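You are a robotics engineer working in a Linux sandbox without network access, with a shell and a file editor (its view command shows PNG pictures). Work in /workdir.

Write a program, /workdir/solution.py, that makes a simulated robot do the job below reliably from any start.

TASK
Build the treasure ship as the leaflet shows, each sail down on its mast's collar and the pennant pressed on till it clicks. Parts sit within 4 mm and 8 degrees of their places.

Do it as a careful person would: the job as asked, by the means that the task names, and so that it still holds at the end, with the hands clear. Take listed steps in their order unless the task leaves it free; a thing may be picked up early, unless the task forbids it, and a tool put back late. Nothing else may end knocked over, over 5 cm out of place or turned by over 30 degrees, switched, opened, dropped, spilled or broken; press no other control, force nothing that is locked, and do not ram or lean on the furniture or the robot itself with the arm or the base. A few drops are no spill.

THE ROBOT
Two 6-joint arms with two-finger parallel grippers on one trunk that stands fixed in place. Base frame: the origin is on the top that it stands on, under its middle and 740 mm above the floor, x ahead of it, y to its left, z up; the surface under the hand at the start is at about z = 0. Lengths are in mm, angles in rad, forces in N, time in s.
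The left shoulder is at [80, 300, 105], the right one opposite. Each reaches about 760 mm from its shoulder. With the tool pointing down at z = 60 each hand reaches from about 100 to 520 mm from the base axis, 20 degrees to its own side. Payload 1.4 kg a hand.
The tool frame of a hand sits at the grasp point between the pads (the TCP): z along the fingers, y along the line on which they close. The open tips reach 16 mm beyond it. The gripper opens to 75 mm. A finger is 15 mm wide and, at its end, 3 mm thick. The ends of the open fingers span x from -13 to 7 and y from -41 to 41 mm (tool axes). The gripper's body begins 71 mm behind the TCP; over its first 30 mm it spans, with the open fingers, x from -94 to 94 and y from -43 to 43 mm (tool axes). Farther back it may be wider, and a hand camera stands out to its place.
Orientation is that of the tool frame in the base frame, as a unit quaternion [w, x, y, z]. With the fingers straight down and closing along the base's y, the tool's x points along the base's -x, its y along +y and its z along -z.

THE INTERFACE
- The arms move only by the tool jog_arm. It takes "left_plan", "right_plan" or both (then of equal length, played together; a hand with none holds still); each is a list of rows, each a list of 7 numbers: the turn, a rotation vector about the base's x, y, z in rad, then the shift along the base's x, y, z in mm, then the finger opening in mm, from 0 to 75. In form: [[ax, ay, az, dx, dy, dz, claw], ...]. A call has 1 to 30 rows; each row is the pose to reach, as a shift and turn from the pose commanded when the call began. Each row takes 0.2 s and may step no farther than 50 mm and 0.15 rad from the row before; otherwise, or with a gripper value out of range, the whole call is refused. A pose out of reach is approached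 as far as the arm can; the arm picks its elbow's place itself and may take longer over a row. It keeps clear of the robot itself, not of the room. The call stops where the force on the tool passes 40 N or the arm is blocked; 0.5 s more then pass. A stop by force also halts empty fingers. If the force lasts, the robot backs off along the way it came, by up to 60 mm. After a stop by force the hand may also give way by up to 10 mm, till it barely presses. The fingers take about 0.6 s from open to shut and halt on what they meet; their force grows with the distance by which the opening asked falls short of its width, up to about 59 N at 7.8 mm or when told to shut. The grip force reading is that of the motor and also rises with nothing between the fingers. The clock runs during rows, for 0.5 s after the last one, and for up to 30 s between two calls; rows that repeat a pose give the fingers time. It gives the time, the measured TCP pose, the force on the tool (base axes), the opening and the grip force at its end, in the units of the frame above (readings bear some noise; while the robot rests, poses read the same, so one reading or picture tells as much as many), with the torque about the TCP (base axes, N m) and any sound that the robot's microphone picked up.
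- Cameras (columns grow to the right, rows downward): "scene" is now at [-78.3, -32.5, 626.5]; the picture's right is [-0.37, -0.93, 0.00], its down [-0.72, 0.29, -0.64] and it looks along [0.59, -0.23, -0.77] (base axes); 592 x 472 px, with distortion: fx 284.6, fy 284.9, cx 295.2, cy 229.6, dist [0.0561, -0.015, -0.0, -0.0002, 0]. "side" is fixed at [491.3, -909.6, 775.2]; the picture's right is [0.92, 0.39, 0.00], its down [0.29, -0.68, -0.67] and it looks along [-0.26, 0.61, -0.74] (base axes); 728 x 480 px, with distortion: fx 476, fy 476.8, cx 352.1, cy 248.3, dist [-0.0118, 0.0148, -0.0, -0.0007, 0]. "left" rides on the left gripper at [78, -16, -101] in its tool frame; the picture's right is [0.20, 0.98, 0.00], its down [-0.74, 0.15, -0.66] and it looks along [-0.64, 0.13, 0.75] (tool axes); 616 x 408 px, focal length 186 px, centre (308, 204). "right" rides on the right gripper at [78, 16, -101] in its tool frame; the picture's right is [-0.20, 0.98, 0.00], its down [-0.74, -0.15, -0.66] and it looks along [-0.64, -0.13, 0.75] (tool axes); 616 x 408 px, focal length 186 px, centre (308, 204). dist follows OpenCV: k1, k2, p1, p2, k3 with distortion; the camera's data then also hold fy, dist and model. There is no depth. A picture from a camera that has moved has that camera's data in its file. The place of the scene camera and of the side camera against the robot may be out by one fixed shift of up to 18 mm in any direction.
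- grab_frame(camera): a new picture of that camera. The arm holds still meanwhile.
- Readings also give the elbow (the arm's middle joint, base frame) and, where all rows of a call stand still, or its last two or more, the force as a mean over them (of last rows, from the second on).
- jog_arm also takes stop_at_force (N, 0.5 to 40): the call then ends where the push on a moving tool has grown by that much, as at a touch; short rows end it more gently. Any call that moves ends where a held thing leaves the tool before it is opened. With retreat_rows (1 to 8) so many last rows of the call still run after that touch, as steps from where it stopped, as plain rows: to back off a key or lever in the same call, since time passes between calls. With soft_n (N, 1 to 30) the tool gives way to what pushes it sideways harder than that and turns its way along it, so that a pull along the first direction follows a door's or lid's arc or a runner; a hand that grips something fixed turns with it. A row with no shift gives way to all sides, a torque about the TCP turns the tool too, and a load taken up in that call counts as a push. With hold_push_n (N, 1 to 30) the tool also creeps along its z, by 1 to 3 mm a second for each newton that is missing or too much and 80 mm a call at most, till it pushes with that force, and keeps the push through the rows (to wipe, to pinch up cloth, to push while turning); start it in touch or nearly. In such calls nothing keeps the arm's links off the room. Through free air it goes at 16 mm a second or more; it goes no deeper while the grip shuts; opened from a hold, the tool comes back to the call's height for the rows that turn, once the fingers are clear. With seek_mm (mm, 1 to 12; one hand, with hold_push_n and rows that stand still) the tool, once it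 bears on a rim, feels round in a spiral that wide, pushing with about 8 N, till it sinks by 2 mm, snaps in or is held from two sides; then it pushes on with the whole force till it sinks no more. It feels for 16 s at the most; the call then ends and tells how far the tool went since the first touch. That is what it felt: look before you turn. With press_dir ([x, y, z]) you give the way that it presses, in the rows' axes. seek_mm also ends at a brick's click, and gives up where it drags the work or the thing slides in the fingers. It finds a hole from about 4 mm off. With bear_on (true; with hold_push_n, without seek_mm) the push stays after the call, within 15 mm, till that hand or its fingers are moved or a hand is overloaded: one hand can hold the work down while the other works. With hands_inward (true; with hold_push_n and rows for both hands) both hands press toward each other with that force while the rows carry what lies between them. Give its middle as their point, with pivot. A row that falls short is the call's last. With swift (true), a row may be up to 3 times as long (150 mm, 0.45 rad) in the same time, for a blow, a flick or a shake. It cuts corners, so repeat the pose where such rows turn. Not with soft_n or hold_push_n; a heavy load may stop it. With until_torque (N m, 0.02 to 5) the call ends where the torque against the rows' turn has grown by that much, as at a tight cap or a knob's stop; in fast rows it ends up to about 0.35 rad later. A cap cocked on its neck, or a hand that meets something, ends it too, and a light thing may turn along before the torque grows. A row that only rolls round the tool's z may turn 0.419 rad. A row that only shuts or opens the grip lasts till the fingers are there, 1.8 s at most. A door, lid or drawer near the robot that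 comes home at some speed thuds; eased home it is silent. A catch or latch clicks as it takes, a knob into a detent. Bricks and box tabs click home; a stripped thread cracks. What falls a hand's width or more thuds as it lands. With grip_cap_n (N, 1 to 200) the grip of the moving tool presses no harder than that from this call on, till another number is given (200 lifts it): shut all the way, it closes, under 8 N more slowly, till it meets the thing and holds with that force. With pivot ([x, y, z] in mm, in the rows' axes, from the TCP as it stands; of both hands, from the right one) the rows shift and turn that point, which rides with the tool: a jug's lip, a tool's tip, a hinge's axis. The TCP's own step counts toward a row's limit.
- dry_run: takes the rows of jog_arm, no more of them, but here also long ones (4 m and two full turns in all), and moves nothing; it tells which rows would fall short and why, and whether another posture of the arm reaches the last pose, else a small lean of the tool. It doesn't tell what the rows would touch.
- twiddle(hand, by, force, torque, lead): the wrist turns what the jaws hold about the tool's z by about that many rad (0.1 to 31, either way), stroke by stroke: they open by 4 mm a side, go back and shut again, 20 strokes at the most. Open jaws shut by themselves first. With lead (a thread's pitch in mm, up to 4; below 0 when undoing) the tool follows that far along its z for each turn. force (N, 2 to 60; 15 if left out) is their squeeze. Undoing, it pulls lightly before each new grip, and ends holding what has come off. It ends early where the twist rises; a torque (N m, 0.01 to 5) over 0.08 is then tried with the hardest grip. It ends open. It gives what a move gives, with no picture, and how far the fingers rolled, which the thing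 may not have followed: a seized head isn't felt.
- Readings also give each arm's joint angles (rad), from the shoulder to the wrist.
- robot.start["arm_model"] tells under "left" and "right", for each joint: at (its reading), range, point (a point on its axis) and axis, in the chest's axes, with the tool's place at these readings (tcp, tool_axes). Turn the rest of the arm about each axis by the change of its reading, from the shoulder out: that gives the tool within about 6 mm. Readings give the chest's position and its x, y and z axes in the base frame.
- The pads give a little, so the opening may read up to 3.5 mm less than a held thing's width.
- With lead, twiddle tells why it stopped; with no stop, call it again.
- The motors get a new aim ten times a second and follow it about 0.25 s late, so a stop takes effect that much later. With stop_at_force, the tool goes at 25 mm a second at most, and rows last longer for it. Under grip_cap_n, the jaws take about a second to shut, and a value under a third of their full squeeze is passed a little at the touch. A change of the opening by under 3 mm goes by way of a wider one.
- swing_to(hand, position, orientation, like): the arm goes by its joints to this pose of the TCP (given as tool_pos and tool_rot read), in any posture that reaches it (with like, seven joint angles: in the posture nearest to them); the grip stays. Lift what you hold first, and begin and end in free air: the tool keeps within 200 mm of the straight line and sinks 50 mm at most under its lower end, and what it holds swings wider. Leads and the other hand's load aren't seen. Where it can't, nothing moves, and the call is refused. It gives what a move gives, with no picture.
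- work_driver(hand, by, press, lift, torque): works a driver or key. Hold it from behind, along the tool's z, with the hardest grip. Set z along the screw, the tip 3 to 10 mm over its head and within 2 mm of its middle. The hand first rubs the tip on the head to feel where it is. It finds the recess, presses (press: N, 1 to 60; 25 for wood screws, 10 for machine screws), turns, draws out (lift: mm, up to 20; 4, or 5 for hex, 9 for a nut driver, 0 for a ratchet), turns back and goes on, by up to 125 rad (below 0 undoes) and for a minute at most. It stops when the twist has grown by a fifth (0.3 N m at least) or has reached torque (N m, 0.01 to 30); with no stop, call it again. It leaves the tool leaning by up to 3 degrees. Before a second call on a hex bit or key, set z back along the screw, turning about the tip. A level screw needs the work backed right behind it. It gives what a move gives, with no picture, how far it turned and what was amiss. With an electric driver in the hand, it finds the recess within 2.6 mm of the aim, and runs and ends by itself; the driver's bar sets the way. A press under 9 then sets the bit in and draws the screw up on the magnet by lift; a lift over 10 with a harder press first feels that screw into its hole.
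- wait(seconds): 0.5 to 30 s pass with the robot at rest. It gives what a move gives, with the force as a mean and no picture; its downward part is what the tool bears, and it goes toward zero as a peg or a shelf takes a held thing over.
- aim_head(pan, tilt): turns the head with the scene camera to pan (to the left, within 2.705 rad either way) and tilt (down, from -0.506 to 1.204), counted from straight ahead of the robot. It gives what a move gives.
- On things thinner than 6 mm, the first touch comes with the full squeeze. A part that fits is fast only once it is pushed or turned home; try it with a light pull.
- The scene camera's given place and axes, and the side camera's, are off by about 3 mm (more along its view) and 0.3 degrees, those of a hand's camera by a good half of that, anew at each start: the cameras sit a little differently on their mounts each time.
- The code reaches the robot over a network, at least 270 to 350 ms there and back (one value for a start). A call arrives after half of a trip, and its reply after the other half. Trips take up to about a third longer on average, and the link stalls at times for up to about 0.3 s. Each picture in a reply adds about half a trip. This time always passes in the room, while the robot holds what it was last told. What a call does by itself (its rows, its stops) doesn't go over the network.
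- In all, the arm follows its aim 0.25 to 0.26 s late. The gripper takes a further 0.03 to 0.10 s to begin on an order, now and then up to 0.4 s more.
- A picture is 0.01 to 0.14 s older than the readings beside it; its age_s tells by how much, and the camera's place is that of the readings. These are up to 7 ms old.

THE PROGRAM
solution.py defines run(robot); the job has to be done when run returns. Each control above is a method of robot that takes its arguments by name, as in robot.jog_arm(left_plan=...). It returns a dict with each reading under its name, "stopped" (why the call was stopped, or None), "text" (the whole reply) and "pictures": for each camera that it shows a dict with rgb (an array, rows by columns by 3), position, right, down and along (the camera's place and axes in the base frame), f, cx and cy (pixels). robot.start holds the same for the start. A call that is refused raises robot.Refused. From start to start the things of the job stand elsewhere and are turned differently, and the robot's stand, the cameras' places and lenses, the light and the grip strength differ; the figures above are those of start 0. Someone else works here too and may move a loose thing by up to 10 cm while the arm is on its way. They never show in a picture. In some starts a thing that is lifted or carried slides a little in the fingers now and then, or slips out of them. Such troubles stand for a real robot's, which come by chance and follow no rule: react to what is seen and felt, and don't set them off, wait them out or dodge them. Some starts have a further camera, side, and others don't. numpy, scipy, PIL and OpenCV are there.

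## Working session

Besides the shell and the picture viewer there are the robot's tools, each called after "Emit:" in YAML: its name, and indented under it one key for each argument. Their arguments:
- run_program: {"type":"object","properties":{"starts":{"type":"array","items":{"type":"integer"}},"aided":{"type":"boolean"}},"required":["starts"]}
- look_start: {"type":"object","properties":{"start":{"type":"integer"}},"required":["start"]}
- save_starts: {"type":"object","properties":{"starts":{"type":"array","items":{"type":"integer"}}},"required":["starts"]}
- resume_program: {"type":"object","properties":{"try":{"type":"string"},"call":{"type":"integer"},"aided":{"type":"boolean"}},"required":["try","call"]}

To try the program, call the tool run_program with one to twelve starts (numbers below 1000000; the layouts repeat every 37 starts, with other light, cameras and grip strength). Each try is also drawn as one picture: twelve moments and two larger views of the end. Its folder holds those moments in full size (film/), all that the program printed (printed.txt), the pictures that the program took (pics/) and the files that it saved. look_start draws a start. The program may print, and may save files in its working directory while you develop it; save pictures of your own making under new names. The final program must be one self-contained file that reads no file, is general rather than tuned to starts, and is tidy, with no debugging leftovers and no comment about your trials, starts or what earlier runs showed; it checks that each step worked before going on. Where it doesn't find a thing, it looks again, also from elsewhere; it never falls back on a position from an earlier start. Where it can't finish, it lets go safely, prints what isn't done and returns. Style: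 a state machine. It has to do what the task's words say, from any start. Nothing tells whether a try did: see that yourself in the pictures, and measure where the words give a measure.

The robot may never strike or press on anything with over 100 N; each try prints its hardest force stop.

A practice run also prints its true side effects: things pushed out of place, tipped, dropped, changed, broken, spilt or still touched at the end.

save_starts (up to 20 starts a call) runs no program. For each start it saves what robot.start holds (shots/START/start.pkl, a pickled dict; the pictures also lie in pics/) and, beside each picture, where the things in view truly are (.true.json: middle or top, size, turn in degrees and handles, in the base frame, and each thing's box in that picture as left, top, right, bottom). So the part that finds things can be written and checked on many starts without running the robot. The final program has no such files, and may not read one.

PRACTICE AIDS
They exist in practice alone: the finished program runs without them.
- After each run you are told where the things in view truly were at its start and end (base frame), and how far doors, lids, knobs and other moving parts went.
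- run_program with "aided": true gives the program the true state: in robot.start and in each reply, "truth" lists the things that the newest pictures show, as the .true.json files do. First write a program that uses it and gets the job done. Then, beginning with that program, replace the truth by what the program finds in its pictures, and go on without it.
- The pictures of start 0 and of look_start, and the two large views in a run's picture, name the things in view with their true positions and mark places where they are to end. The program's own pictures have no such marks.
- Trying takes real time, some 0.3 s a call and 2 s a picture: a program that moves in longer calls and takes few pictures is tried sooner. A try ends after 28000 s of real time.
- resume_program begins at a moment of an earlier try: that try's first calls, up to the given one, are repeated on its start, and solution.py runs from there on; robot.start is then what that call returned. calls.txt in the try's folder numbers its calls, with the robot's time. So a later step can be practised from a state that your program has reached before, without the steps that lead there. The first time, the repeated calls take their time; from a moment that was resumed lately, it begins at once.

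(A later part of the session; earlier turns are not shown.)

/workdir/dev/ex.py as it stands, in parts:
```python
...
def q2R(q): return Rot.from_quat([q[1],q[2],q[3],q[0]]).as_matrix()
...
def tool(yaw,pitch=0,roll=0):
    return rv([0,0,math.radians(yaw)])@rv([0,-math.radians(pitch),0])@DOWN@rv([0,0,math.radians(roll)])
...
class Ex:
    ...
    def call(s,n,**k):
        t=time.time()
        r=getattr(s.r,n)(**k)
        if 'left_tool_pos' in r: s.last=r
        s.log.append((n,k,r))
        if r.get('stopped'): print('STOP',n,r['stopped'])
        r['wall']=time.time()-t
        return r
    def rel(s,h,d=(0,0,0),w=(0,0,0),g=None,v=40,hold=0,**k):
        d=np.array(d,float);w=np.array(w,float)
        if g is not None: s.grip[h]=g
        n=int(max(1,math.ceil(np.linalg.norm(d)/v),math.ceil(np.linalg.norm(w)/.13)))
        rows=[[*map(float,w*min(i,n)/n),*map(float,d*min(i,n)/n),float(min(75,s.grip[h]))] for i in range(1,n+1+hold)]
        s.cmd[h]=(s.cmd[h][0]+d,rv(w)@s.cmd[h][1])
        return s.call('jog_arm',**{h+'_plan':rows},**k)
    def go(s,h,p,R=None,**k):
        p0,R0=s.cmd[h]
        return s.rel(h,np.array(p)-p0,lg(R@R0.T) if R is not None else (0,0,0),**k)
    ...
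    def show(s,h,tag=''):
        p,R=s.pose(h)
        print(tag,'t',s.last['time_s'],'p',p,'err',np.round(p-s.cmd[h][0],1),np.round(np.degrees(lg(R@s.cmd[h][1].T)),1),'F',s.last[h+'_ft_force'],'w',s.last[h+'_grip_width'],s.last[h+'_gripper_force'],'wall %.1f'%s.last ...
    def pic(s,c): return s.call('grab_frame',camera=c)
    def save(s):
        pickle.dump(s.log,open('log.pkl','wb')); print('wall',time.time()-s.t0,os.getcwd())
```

View /workdir/runs/004_start4/film.png

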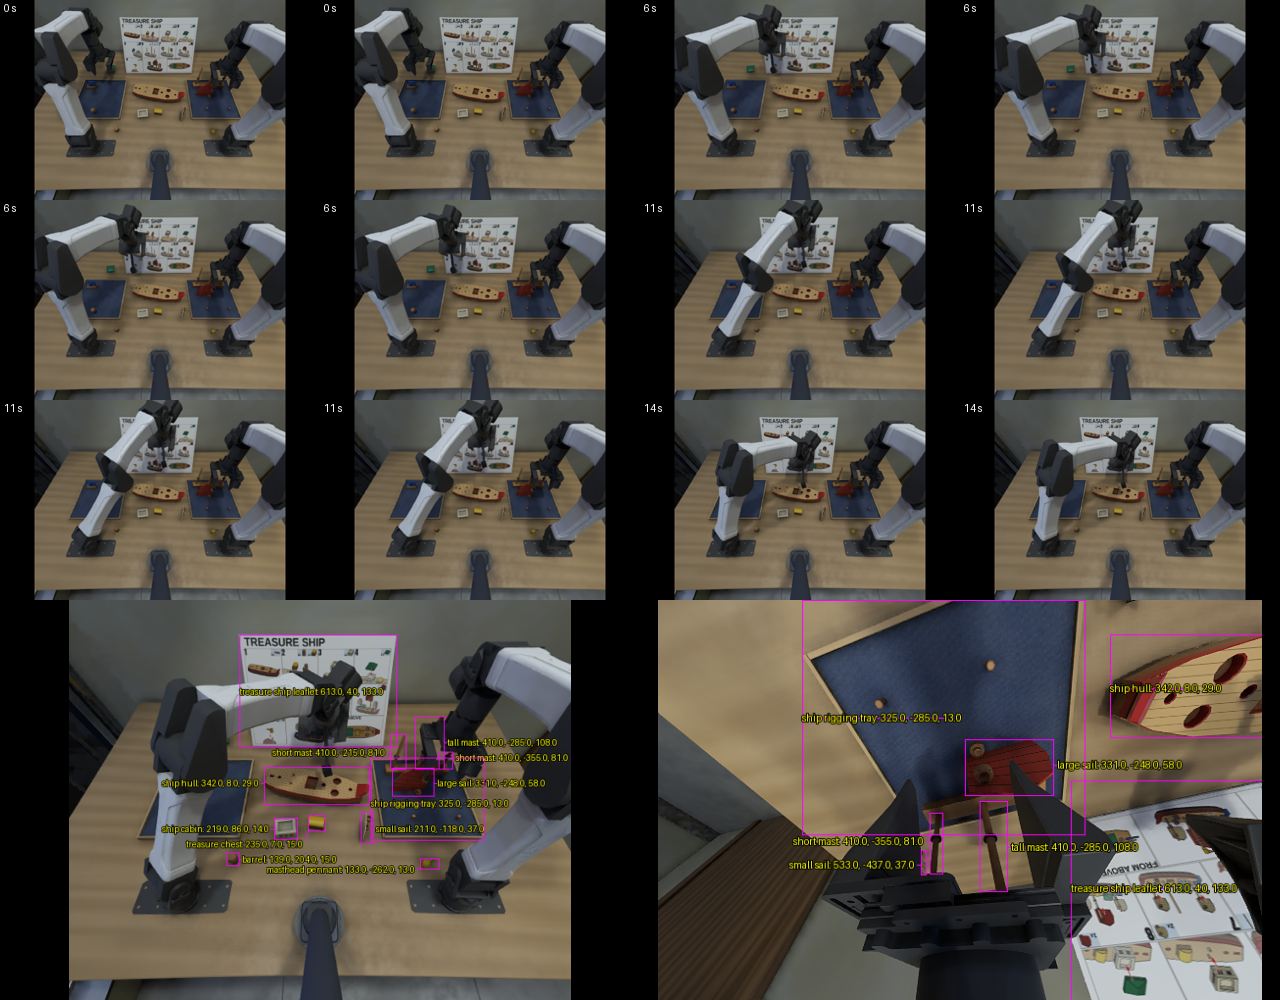

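```bash
cd /workdir; cat > dev/mont.py <<'E'
import sys,cv2,numpy as np,glob,os
# usage: mont.py out cols scale flip files...
out,cols,sc,flip=sys.argv[1],int(sys.argv[2]),float(sys.argv[3]),int(sys.argv[4])
ims=[]
crop=[int(v) for v in os.environ['CROP'].split(',')] if os.environ.get('CROP') else None
for f in sys.argv[5:]:
    im=cv2.imread(f)
    if crop: im=im[crop[1]:crop[3],crop[0]:crop[2]]
    if flip and ('left' in f or 'right' in f): im=im[::-1,::-1]
    im=cv2.resize(im,None,fx=sc,fy=sc,interpolation=cv2.INTER_CUBIC if sc>1 else cv2.INTER_AREA)
    if os.environ.get('GAM'): im=(255*(im/255.)**float(os.environ['GAM'])).astype(np.uint8)
    cv2.putText(im,os.path.basename(f)[:-4],(3,14),0,.5,(0,255,255))
    ims.append(im)
H=max(i.shape[0] for i in ims);W=max(i.shape[1] for i in ims)
ims=[cv2.copyMakeBorder(i,0,H-i.shape[0],0,W-i.shape[1],0) for i in ims]
while len(ims)%cols: ims.append(ims[0]*0)
cv2.imwrite(out,np.vstack([np.hstack(ims[i:i+cols]) for i in range(0,len(ims),cols)]))
E
python3 dev/mont.py tmp/a.png 2 1.5 1 runs/004_start4/pics/0{03,06,08,10,13,15}_left.png; python3 -c "
import pickle
l=pickle.load(open('runs/004_start4/log.pkl','rb'))
print(l[6][2]['text'][:400]); print(l[6][2]['text'][-400:]); print(len(l[6][2]['truth']))"
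```

```text
time_s: 7.6
left_tool_pos: [521.7, 55.4, 231.9]
left_tool_rot: [0.358, 0.002, 0.934, -0.003]
left_ft_force: [-4.3, 4.4, -1.6]
left_moment: [-0.07, -0.05, -0.1]
left_grip_width: 74.9
left_gripper_force: 0.1
left_joint angles: [0.565, 0.815, 0.0, 0.319, 1.354, 1.929, 0.438]
left_elbow: [240.1, 185.4, 285.2]
left hand out of reach, approached as far as the arm can: row 3 (row 3: the arm can't take th
t_force: [-0.4, 1.0, 0.9]
right_moment: [-0.01, 0.01, 0.0]
right_grip_width: 74.9
right_gripper_force: 0.0
right_joint angles: [0.009, 0.079, 0.0, 1.744, 1.333, 1.562, -0.003]
right_elbow: [99.6, -298.7, 370.5]
left joints allow a turn about the tool's z of: [0.0, -0.175]
chest position: [0.0, -0.0, 105.1]
chest axes: [[1.0, 0.0, 0.0], [0.0, 1.0, 0.0], [0.0, 0.0, 1.0]]
head pan, tilt: [0.0, 0.981]
16
```

View /workdir/tmp/a.png

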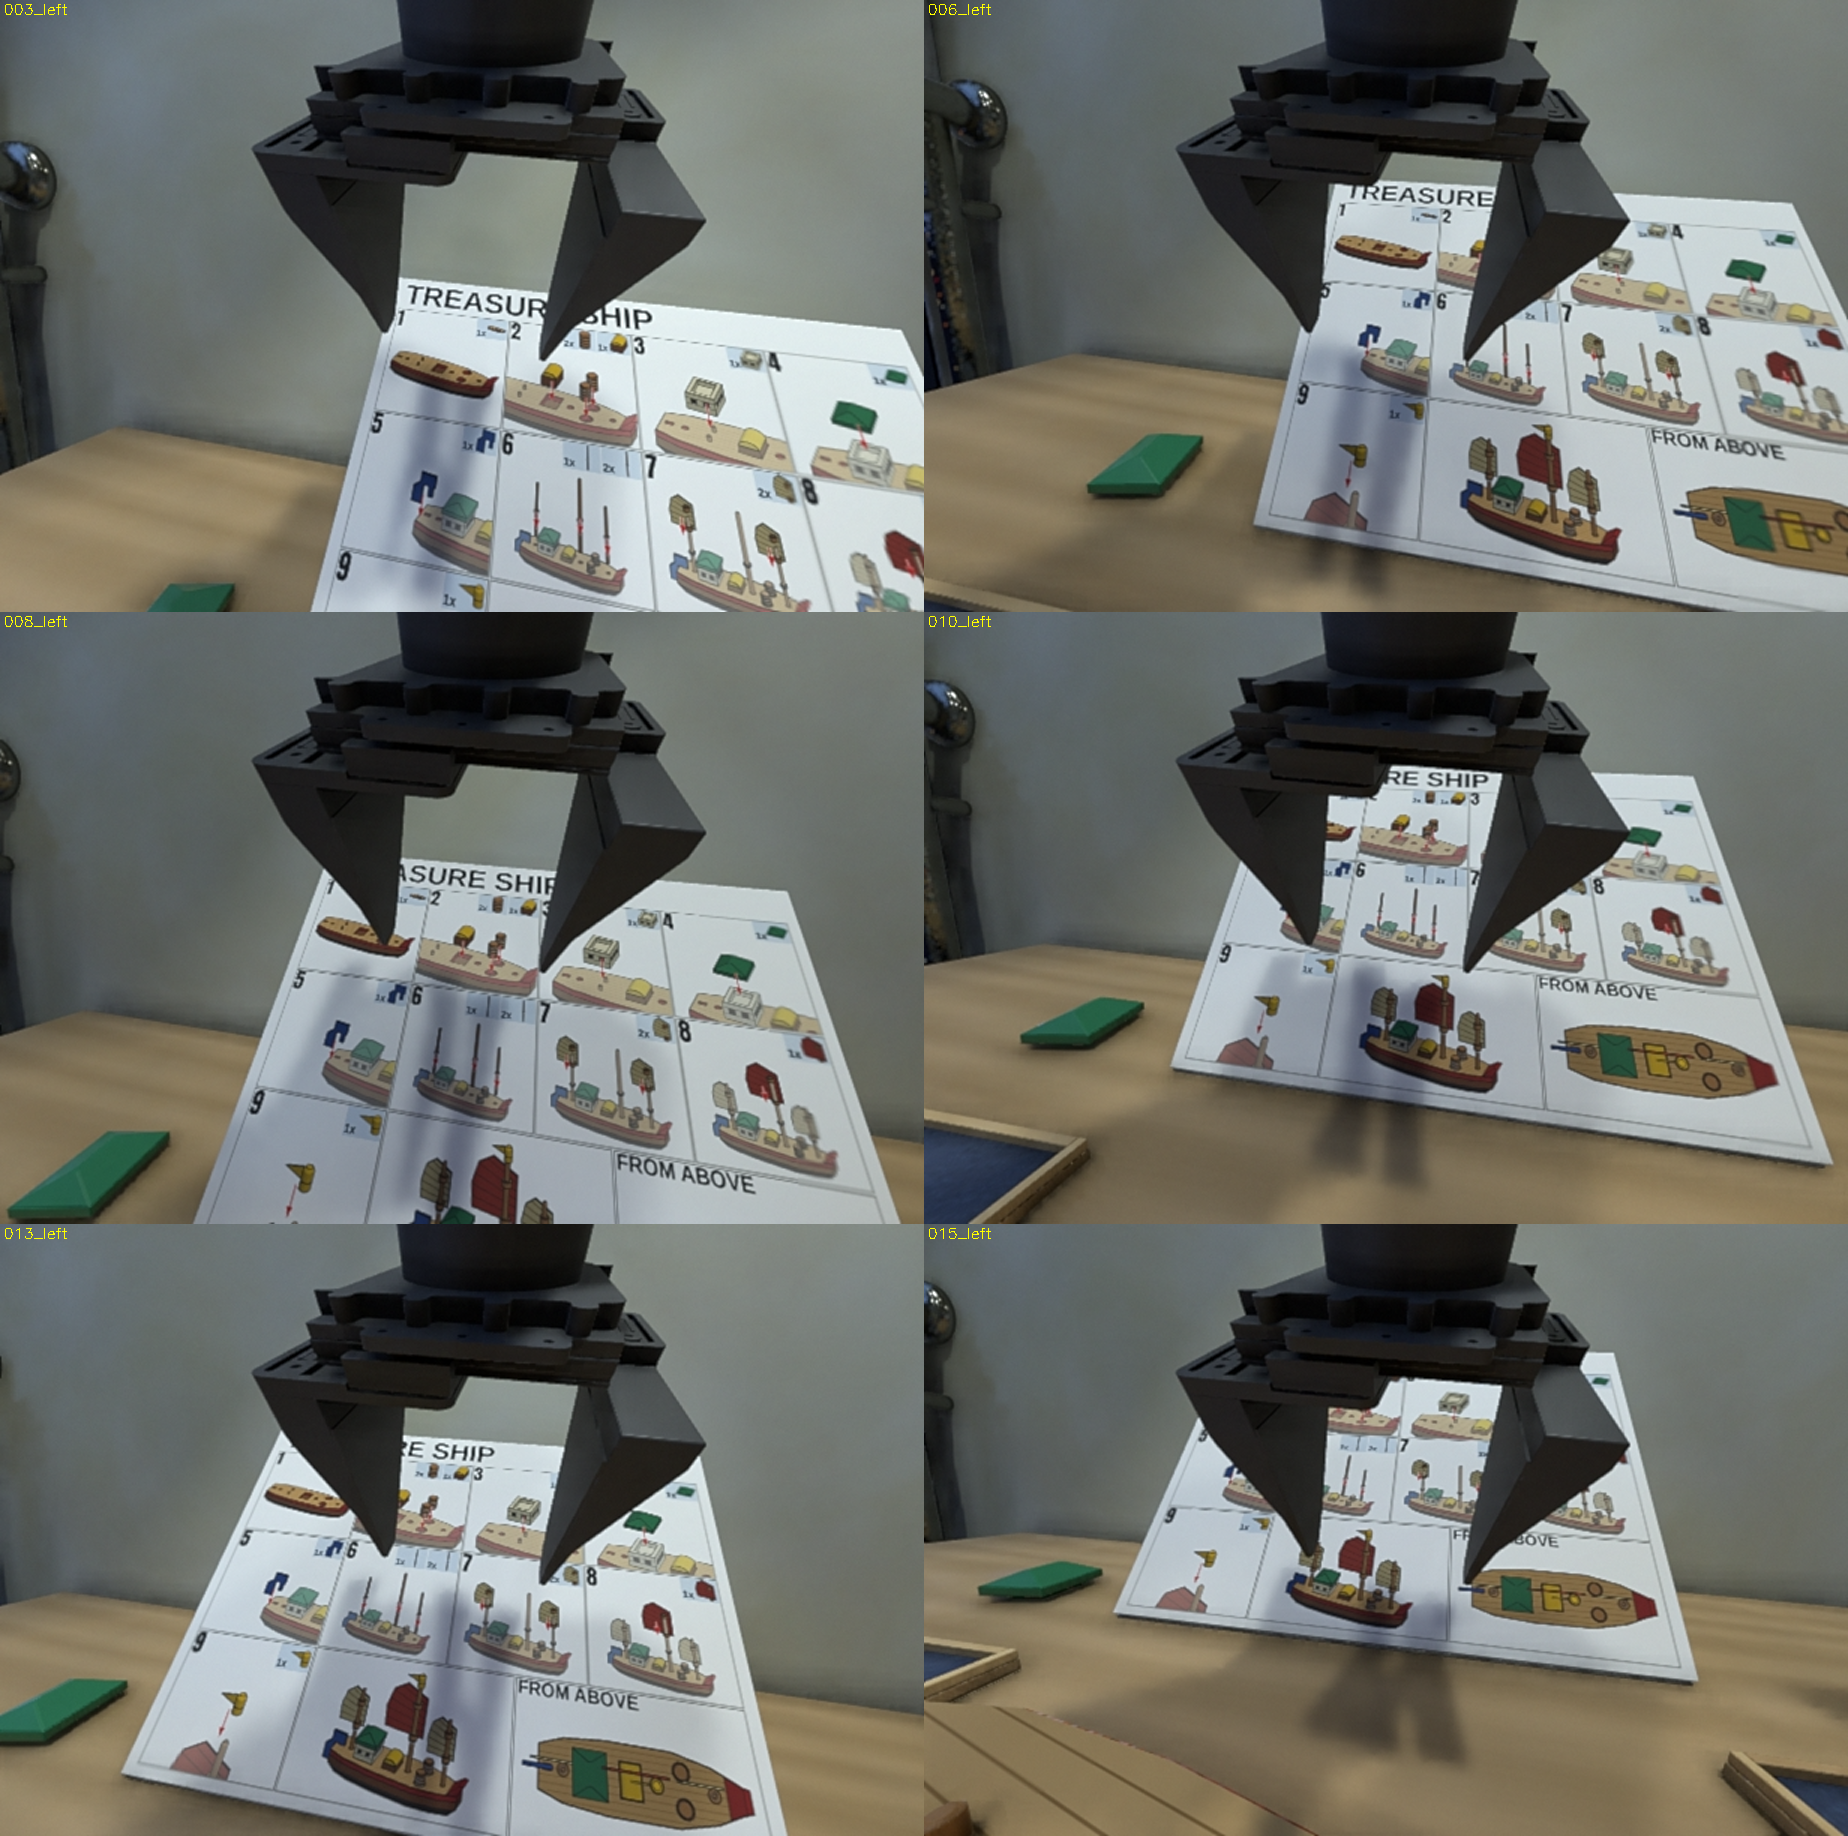

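```bash
cd /workdir; cat > solution.py <<'E'
import sys; sys.path.insert(0,'/workdir/dev')
from ex import *
def run(robot):
    e=Ex(robot); L='left'
    r=e.go(L,[400,280,200],tool(0,35))
    # leaflet face: x = 490 + z*0.51
    for y,z,p,d in ((100,150,60,40),(200,150,60,40),(330,150,60,40),(340,240,60,40),(250,240,60,40),(100,240,60,40),(100,300,60,55),(250,310,60,45)):
        r=e.go(L,[490+z*.51-d,y,z],tool(-10,p)); e.show(L)
        r=e.pic(L)
    e.save()
E
```

```text
(no output)
```

Emit:
run_program:
  starts: [6]
  aided: true

```text
start 6: the program ran to its end; ended at 17 s after 17 calls; force stops 0; side effects: none; picture: runs/005_start6/film.png
truly, at the start (base frame, mm): ship hull middle [301.0, 215.0, 29.0], turned 82.0 degrees; short mast middle [417.0, -16.0, 81.0], turned -90.0 degrees; small sail middle [434.0, 100.0, 37.0], turned -89.0 degrees; tall mast middle [418.0, -86.0, 108.0], turned -90.0 degrees; large sail middle [339.0, -50.0, 58.0], turned -90.0 degrees; short mast middle [418.0, -156.0, 81.0], turned -90.0 degrees; small sail middle [154.0, -86.0, 37.0], turned 87.0 degrees; ship cabin middle [248.0, 625.0, 22.0], turned 116.0 degrees; cabin roof middle [77.0, 442.0, 13.0], turned 55.0 degrees; treasure chest middle [430.0, 468.0, 23.0], turned 13.0 degrees; barrel middle [454.0, 335.0, 15.0], turned -125.0 degrees; barrel middle [173.0, 255.0, 15.0], turned 123.0 degrees; rudder middle [403.0, 593.0, 36.0], turned -92.0 degrees; masthead pennant middle [103.0, 86.0, 13.0], turned -27.0 degrees; treasure ship leaflet middle [586.0, 200.0, 133.0], turned -91.0 degrees; ship rigging tray middle [333.0, -87.0, 13.0], turned -90.0 degrees
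truly, at the end (base frame, mm): ship hull middle [301.0, 215.0, 29.0], turned 82.0 degrees; short mast middle [417.0, -16.0, 81.0], turned -90.0 degrees; small sail middle [434.0, 100.0, 37.0], turned -89.0 degrees; tall mast middle [418.0, -86.0, 108.0], turned -90.0 degrees; large sail middle [339.0, -50.0, 58.0], turned -90.0 degrees; short mast middle [418.0, -156.0, 81.0], turned -90.0 degrees; small sail middle [154.0, -86.0, 37.0], turned 87.0 degrees; ship cabin middle [248.0, 625.0, 22.0], turned 116.0 degrees; cabin roof middle [77.0, 442.0, 13.0], turned 55.0 degrees; treasure chest middle [430.0, 468.0, 23.0], turned 13.0 degrees; barrel middle [454.0, 335.0, 15.0], turned -125.0 degrees; barrel middle [173.0, 255.0, 15.0], turned 123.0 degrees; rudder middle [403.0, 593.0, 36.0], turned -92.0 degrees; masthead pennant middle [103.0, 86.0, 13.0], turned -27.0 degrees; treasure ship leaflet middle [586.0, 200.0, 133.0], turned -91.0 degrees; ship rigging tray middle [333.0, -87.0, 13.0], turned -90.0 degrees
 t 3.7 p [523.2 102.2 149.5] err [-3.3  2.2 -0.5] [-0.3  0.6 -0.2] F [-5.0, 3.4, -0.9] w 74.9 0.0 wall 1.9
 t 5.5 p [527.3 199.1 145.5] err [ 0.8 -0.9 -4.5] [-0.1  0.8 -0. ] F [8.2, -3.0, 1.5] w 74.9 0.0 wall 1.5
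 t 7.5 p [526.9 329.7 147.4] err [ 0.4 -0.3 -2.6] [-0.1 -0.1  0.3] F [1.9, -0.7, -0.8] w 74.9 0.0 wall 1.2
 t 9.3 p [570.4 339.9 241.1] err [-2.  -0.1  1.1] [ 0.  -0.4  0.2] F [-8.8, -3.7, -5.6] w 74.9 0.1 wall 1.0
 t 11.1 p [572.3 250.3 237.3] err [-0.1  0.3 -2.7] [ 0.1  0.5 -0.3] F [-2.2, 0.5, -1.6] w 74.9 0.0 wall 1.0
 t 13.1 p [571.  101.3 242.4] err [-1.4  1.3  2.4] [-0.1 -0.5 -0.4] F [-8.7, 4.5, -6.9] w 74.9 0.0 wall 1.0
 t 14.8 p [585.3  97.5 305.5] err [-2.7 -2.5  5.5] [-0.3 -0.9 -0.3] F [-11.9, 3.4, -9.1] w 74.9 0.0 wall 0.8
 t 16.8 p [605.7 248.7 299.9] err [  2.6  -1.3 -10.1] [0.  1.1 0.3] F [-4.7, 0.3, -4.9] w 74.9 0.1 wall 1.1
wall 18.46590566635132 /workdir/runs/005_start6
```

```bash
cd /workdir; F=($(ls runs/005_start6/pics/*left.png)); CROP=150,20,470,230 python3 dev/mont.py tmp/a.png 2 3 1 ${F[1]} ${F[2]} ${F[3]} ${F[4]} ${F[6]} ${F[8]}
```

```text
(no output)
```

View /workdir/tmp/a.png

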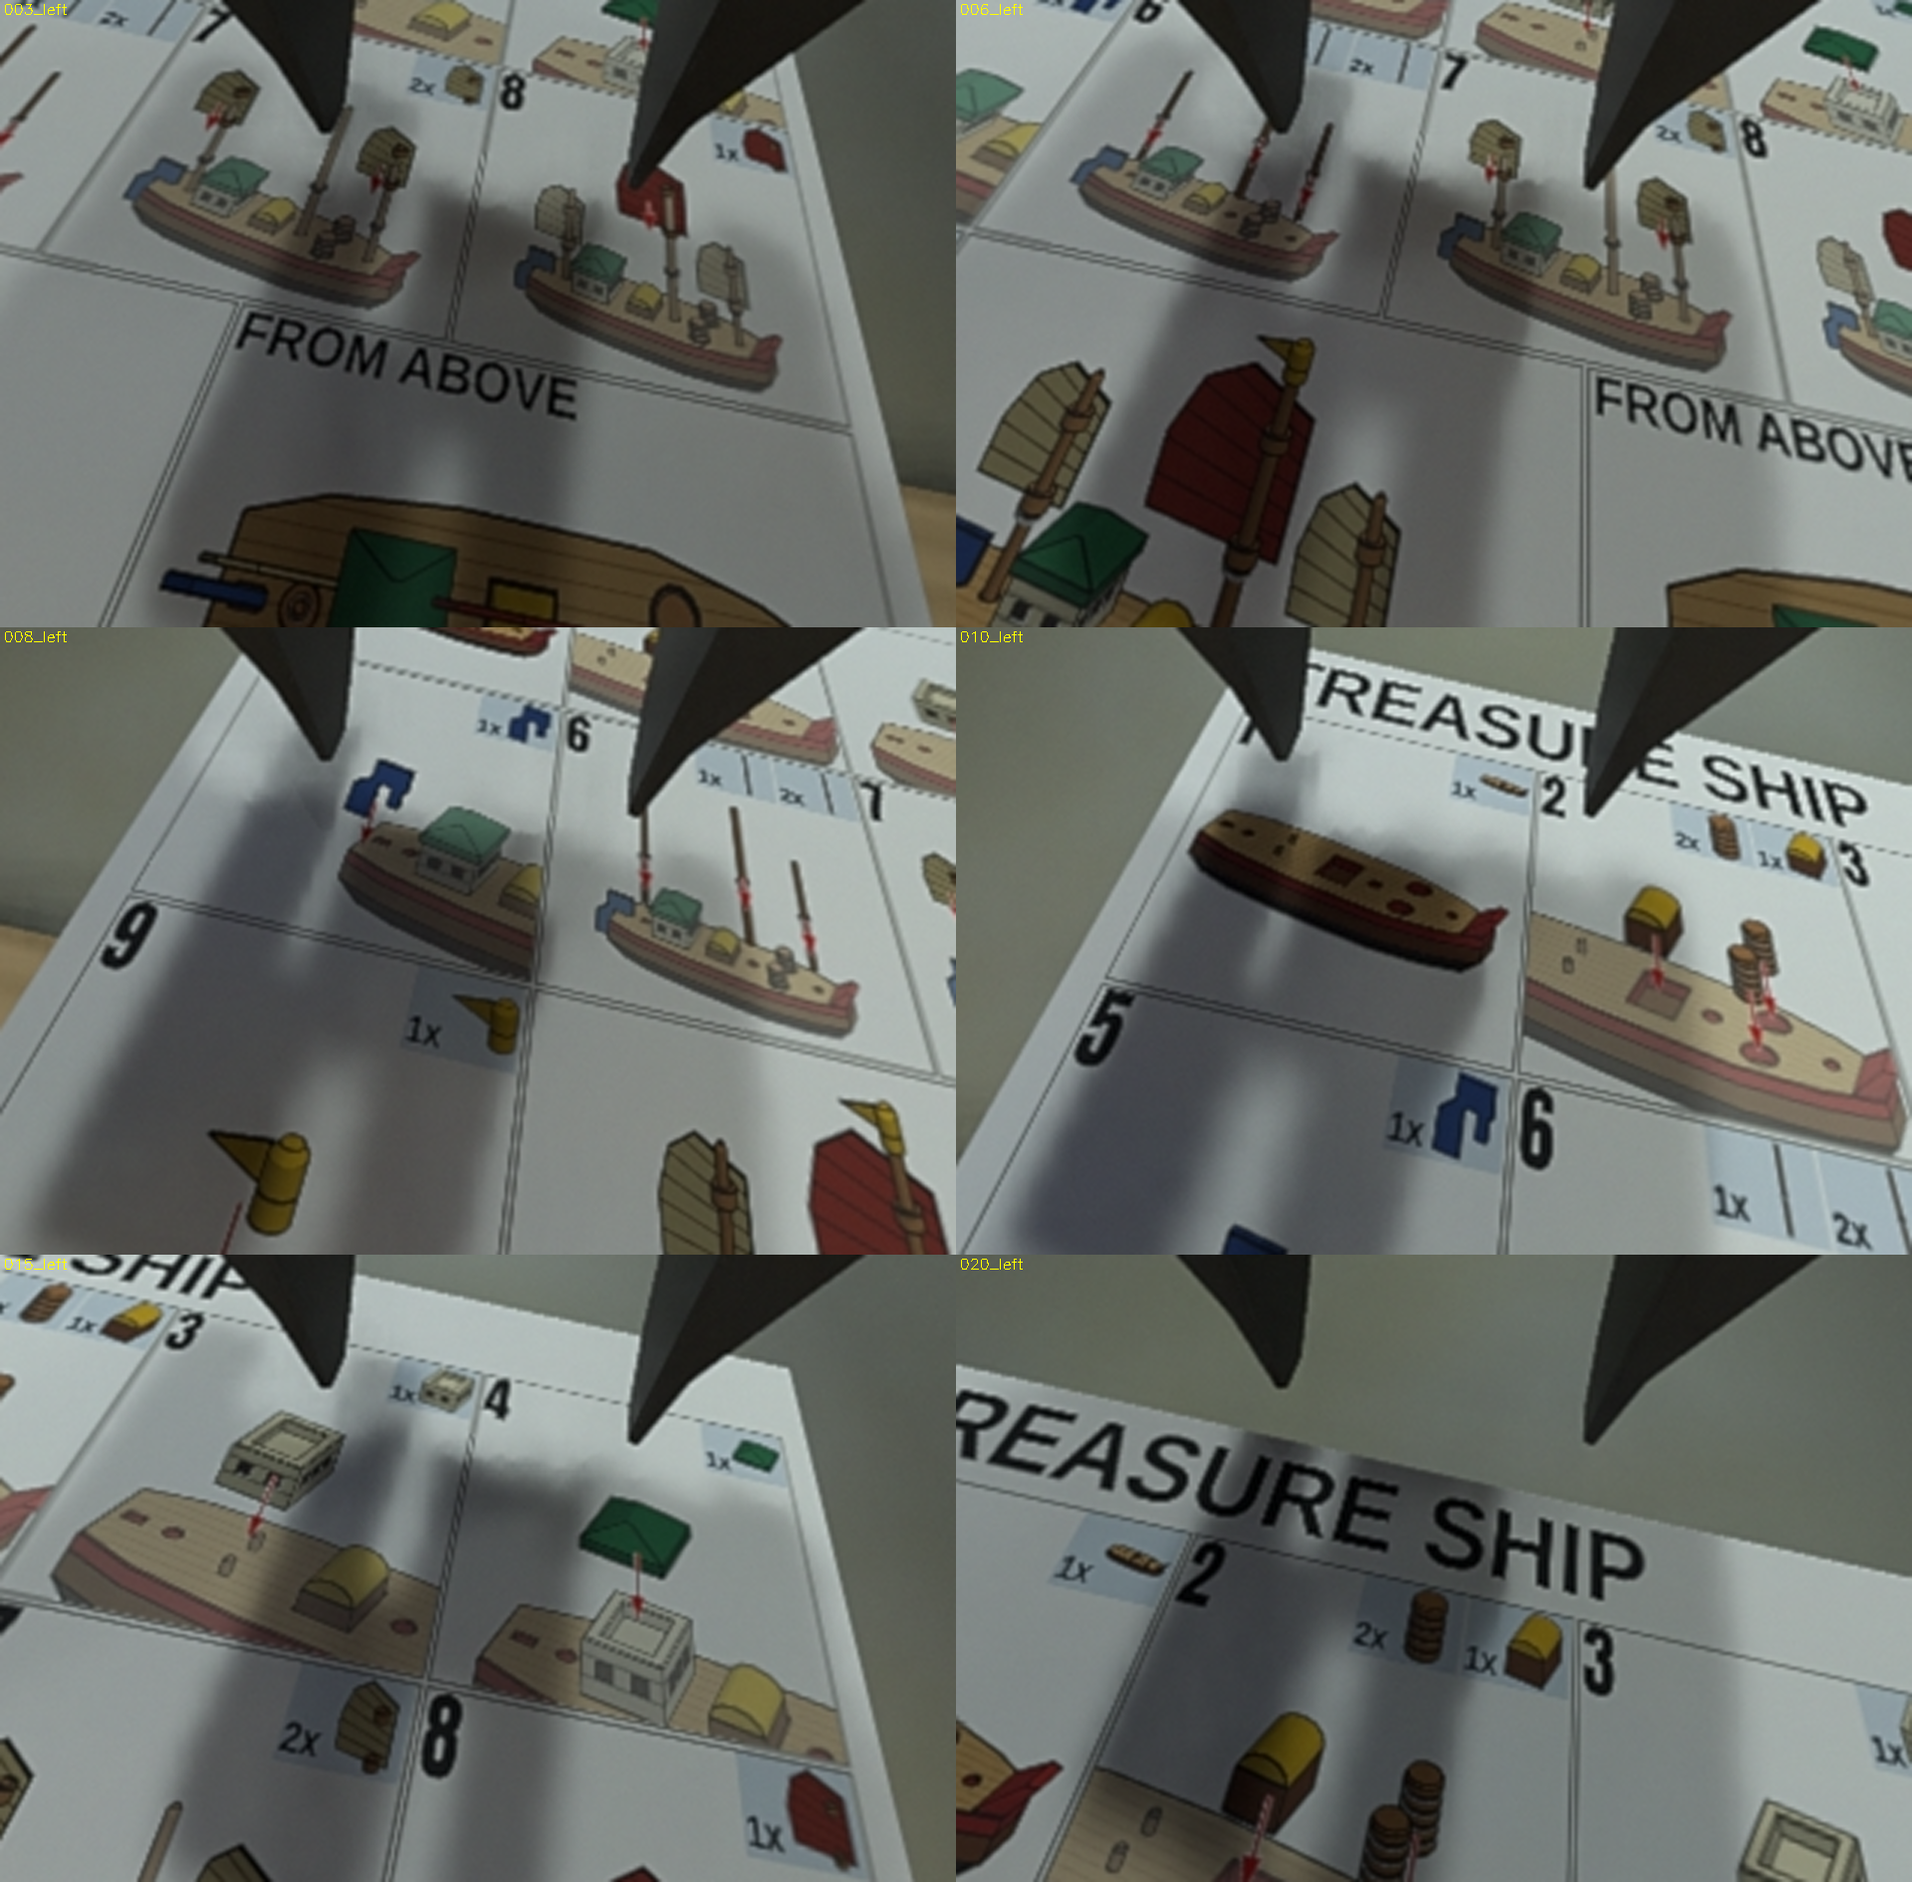

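```bash
cd /workdir; cat > solution.py <<'E'
import sys; sys.path.insert(0,'/workdir/dev')
from ex import *
def run(robot):
    e=Ex(robot); L='left'
    e.go(L,[400,280,300],tool(0,55))
    e.go(L,[350,150,450],tool(-40,80))
    e.go(L,[170,-60,560],tool(-90,90)); e.show(L)
    e.call('aim_head',pan=0,tilt=0.2); e.pic('scene'); e.pic(L)
    e.go(L,[170,-60,600],tool(-90,90,90)); e.show(L); e.pic('scene'); e.pic(L)
    e.rel(L,g=0,hold=4); e.show(L);e.pic('scene'); e.pic(L)
    e.go(L,[170,-60,600],tool(-90,90,0),g=75)
    e.go(L,[170,-60,600],tool(-90,90,-90)); e.show(L); e.pic('scene'); e.pic(L)
    e.rel(L,g=30,hold=4); e.show(L);e.pic('scene'); e.pic(L)
    e.go(L,[170,-60,600],tool(-90,90,0),g=0); e.show(L); e.pic('scene'); e.pic(L)
    e.go(L,[120,0,570],tool(-135,90,0),g=75); e.show(L); e.pic('scene'); e.pic(L)
    e.save()
E
```

```text
(no output)
```

Emit:
run_program:
  starts: [4]
  aided: true

```text
start 4: the program ran to its end; ended at 32 s after 25 calls; force stops 0; side effects: none; picture: runs/006_start4/film.png
truly, at the start (base frame, mm): ship hull middle [342.0, 8.0, 29.0], turned -102.0 degrees; short mast middle [410.0, -215.0, 81.0], turned -90.0 degrees; small sail middle [211.0, -118.0, 37.0], turned -9.0 degrees; tall mast middle [410.0, -285.0, 108.0], turned -90.0 degrees; large sail middle [331.0, -248.0, 58.0], turned -90.0 degrees; short mast middle [410.0, -355.0, 81.0], turned -90.0 degrees; small sail middle [533.0, -437.0, 37.0], turned -174.0 degrees; ship cabin middle [219.0, 86.0, 14.0], turned -174.0 degrees; cabin roof middle [546.0, 319.0, 13.0], turned -79.0 degrees; treasure chest middle [235.0, 7.0, 15.0], turned 172.0 degrees; barrel middle [139.0, 204.0, 15.0], turned -55.0 degrees; barrel middle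 [234.0, 333.0, 23.0], turned -134.0 degrees; rudder middle [395.0, 383.0, 36.0], turned -90.0 degrees; masthead pennant middle [133.0, -262.0, 13.0], turned 111.0 degrees; ship rigging tray middle [325.0, -285.0, 13.0], turned -90.0 degrees; ship cargo tray middle [325.0, 325.0, 12.0], turned -90.0 degrees
truly, at the end (base frame, mm): ship hull middle [342.0, 8.0, 29.0], turned -102.0 degrees; short mast middle [410.0, -215.0, 81.0], turned -90.0 degrees; small sail middle [211.0, -118.0, 37.0], turned -9.0 degrees; tall mast middle [410.0, -285.0, 108.0], turned -90.0 degrees; large sail middle [331.0, -248.0, 58.0], turned -90.0 degrees; short mast middle [410.0, -355.0, 81.0], turned -90.0 degrees; small sail middle [533.0, -437.0, 37.0], turned -174.0 degrees; ship cabin middle [219.0, 86.0, 14.0], turned -174.0 degrees; cabin roof middle [546.0, 319.0, 13.0], turned -79.0 degrees; treasure chest middle [235.0, 7.0, 15.0], turned 172.0 degrees; barrel middle [139.0, 204.0, 15.0], turned -55.0 degrees; barrel middle [234.0, 333.0, 23.0], turned -134.0 degrees; rudder middle [395.0, 383.0, 36.0], turned -90.0 degrees; masthead pennant middle [133.0, -262.0, 13.0], turned 111.0 degrees; ship rigging tray middle [325.0, -285.0, 13.0], turned -90.0 degrees; treasure ship leaflet middle [613.0, 4.0, 133.0], turned -90.0 degrees
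 t 7.3 p [172.3 -58.6 560.8] err [2.3 1.4 0.8] [-0.5 -0.5  0.7] F [1.2, 1.7, -5.1] w 74.9 0.0 wall 1.5
 t 11.4 p [169.1 -59.3 567. ] err [ -0.9   0.7 -33. ] [-0.4 76.4 -0.8] F [1.8, 1.6, 0.2] w 74.9 0.2 wall 1.0
 t 14.6 p [169.7 -58.2 567.9] err [ -0.3   1.8 -32.1] [-0.9 76.  -0.4] F [0.3, 0.5, 0.4] w 0.1 34.8 wall 1.3
 t 20.5 p [170.5 -62.  559.7] err [  0.5  -2.  -40.3] [ 0.6 10.4  0.5] F [1.9, -3.3, 6.1] w 74.8 0.1 wall 2.1
 t 23.6 p [170.7 -62.  559.5] err [  0.7  -2.  -40.5] [ 0.6 10.4  0.6] F [1.1, -1.4, 2.8] w 30.1 0.0 wall 1.5
 t 28.1 p [170.7 -60.1 560.2] err [  0.7  -0.1 -39.8] [-0.2 11.1 -0.2] F [0.3, 2.0, -5.6] w 0.0 36.1 wall 2.3
 t 31.3 p [115.4   1.3 536.7] err [ -4.6   1.3 -33.3] [6.6 7.7 1.8] F [-1.9, -1.2, 0.6] w 75.0 0.2 wall 1.6
wall 30.36601209640503 /workdir/runs/006_start4
```

```bash
cd /workdir; F=($(ls runs/006_start4/pics/*scene.png)); GAM=0.5 python3 dev/mont.py tmp/a.png 3 1 0 ${F[1]} ${F[2]} ${F[4]} ${F[5]} ${F[6]} ${F[7]}; python3 -c "
import pickle
l=pickle.load(open('runs/006_start4/log.pkl','rb'))
for n,k,r in l:
    for t in r['text'].split('\n'):
        if 'reach' in t: print(t)"
```

```text
left hand out of reach, approached as far as the arm can: row 3 (row 3: the arm can't take that pose from this posture; short by 5.0 mm and 0.122 rad)
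left hand out of reach, approached as far as the arm can: row 4 (row 4: the arm is stretched; short by 2.0 mm and 0.052 rad)
```

View /workdir/tmp/a.png

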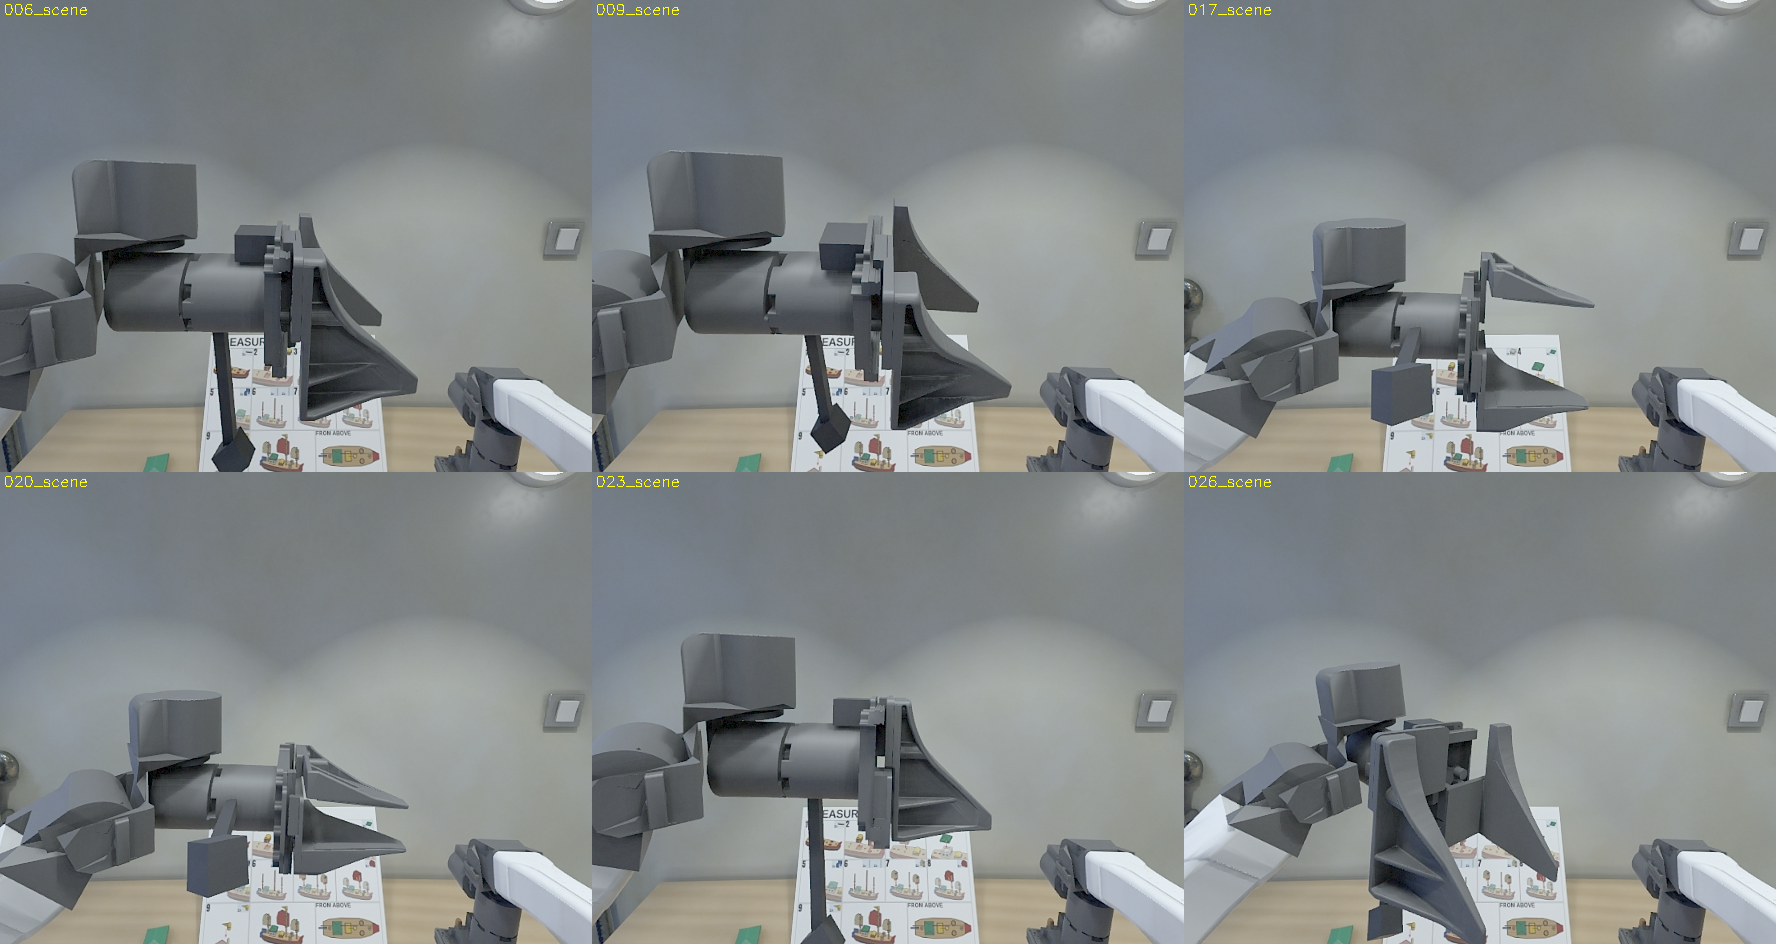

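```bash
cd /workdir; cat > tmp/g.py <<'E'
import sys; sys.path.insert(0,'/workdir/dev')
from ex import *
import cv2
l=pickle.load(open('runs/006_start4/log.pkl','rb'))
def proj(p,X):
    R=np.array([p['right'],p['down'],p['along']]);c=(X-p['position'])@R.T
    x=c[...,:2]/c[...,2:];r2=(x**2).sum(-1,keepdims=True);d=p.get('dist',[0,0])
    x=x*(1+d[0]*r2+d[1]*r2**2)
    return x*[p['f'],p.get('fy',p['f'])]+[p['cx'],p['cy']]
S=[];last=None
for n,k,r in l:
    if 'left_tool_pos' in r: last=r
    if n=='grab_frame':
        P=np.array(last['left_tool_pos']);R=q2R(last['left_tool_rot'])
        if 'scene' in r['pictures']: S.append((r['pictures']['scene'],P,R))
        else:
            p=r['pictures']['left']; print(np.round(R.T@(p['position']-P),2),np.round(np.array([p['right'],p['down'],p['along']])@R,4).ravel())
out=[]
for i,ax,off in((5,0,0),(3,1,0)):
    p,P,R=S[i]
    z,x=np.meshgrid(np.arange(-200,40,.25),np.arange(-110,100,.25))
    X=np.zeros(z.shape+(3,));X[...,ax]=x;X[...,2]=z
    uv=proj(p,X@R.T+P).astype(np.float32)
    im=cv2.remap((255*(p['rgb'][...,::-1]/255.)**.45).astype(np.uint8),uv[...,0],uv[...,1],cv2.INTER_CUBIC)
    for v in range(-200,40,20): cv2.line(im,((v+200)*4,0),((v+200)*4,900),(0,200,200),1);cv2.putText(im,str(v),((v+200)*4,12),0,.4,(0,0,0))
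    for v in range(-100,100,20): cv2.line(im,(0,(v+110)*4),(960,(v+110)*4),(0,200,200),1);cv2.putText(im,str(v),(0,(v+110)*4),0,.4,(0,0,0))
    out.append(im)
cv2.imwrite('tmp/a.png',np.hstack(out))
E
python3 tmp/g.py
```

```text
[  77.45  -15.79 -101.18] [ 0.2028  0.9792 -0.     -0.7385  0.153  -0.6567 -0.6429  0.1333  0.7543]
[  77.65  -16.01 -101.69] [ 0.2018  0.9795 -0.0017 -0.7391  0.1511 -0.6565 -0.6428  0.1337  0.7543]
[  77.68  -15.99 -101.13] [ 0.2022  0.9793  0.0017 -0.7382  0.1536 -0.6569 -0.6436  0.1316  0.754 ]
[  77.39  -15.89 -101.21] [ 2.021e-01  9.793e-01  6.000e-04 -7.375e-01  1.526e-01 -6.579e-01
 -6.444e-01  1.324e-01  7.532e-01]
[  77.23  -16.1  -101.53] [ 2.025e-01  9.793e-01 -4.000e-04 -7.391e-01  1.526e-01 -6.560e-01
 -6.423e-01  1.330e-01  7.548e-01]
[  77.52  -16.09 -101.51] [ 2.004e-01  9.797e-01  9.000e-04 -7.388e-01  1.517e-01 -6.568e-01
 -6.436e-01  1.310e-01  7.542e-01]
[  79.65  -12.47 -101.06] [ 0.2149  0.9766 -0.0014 -0.737   0.1613 -0.6563 -0.6407  0.1421  0.7544]
```

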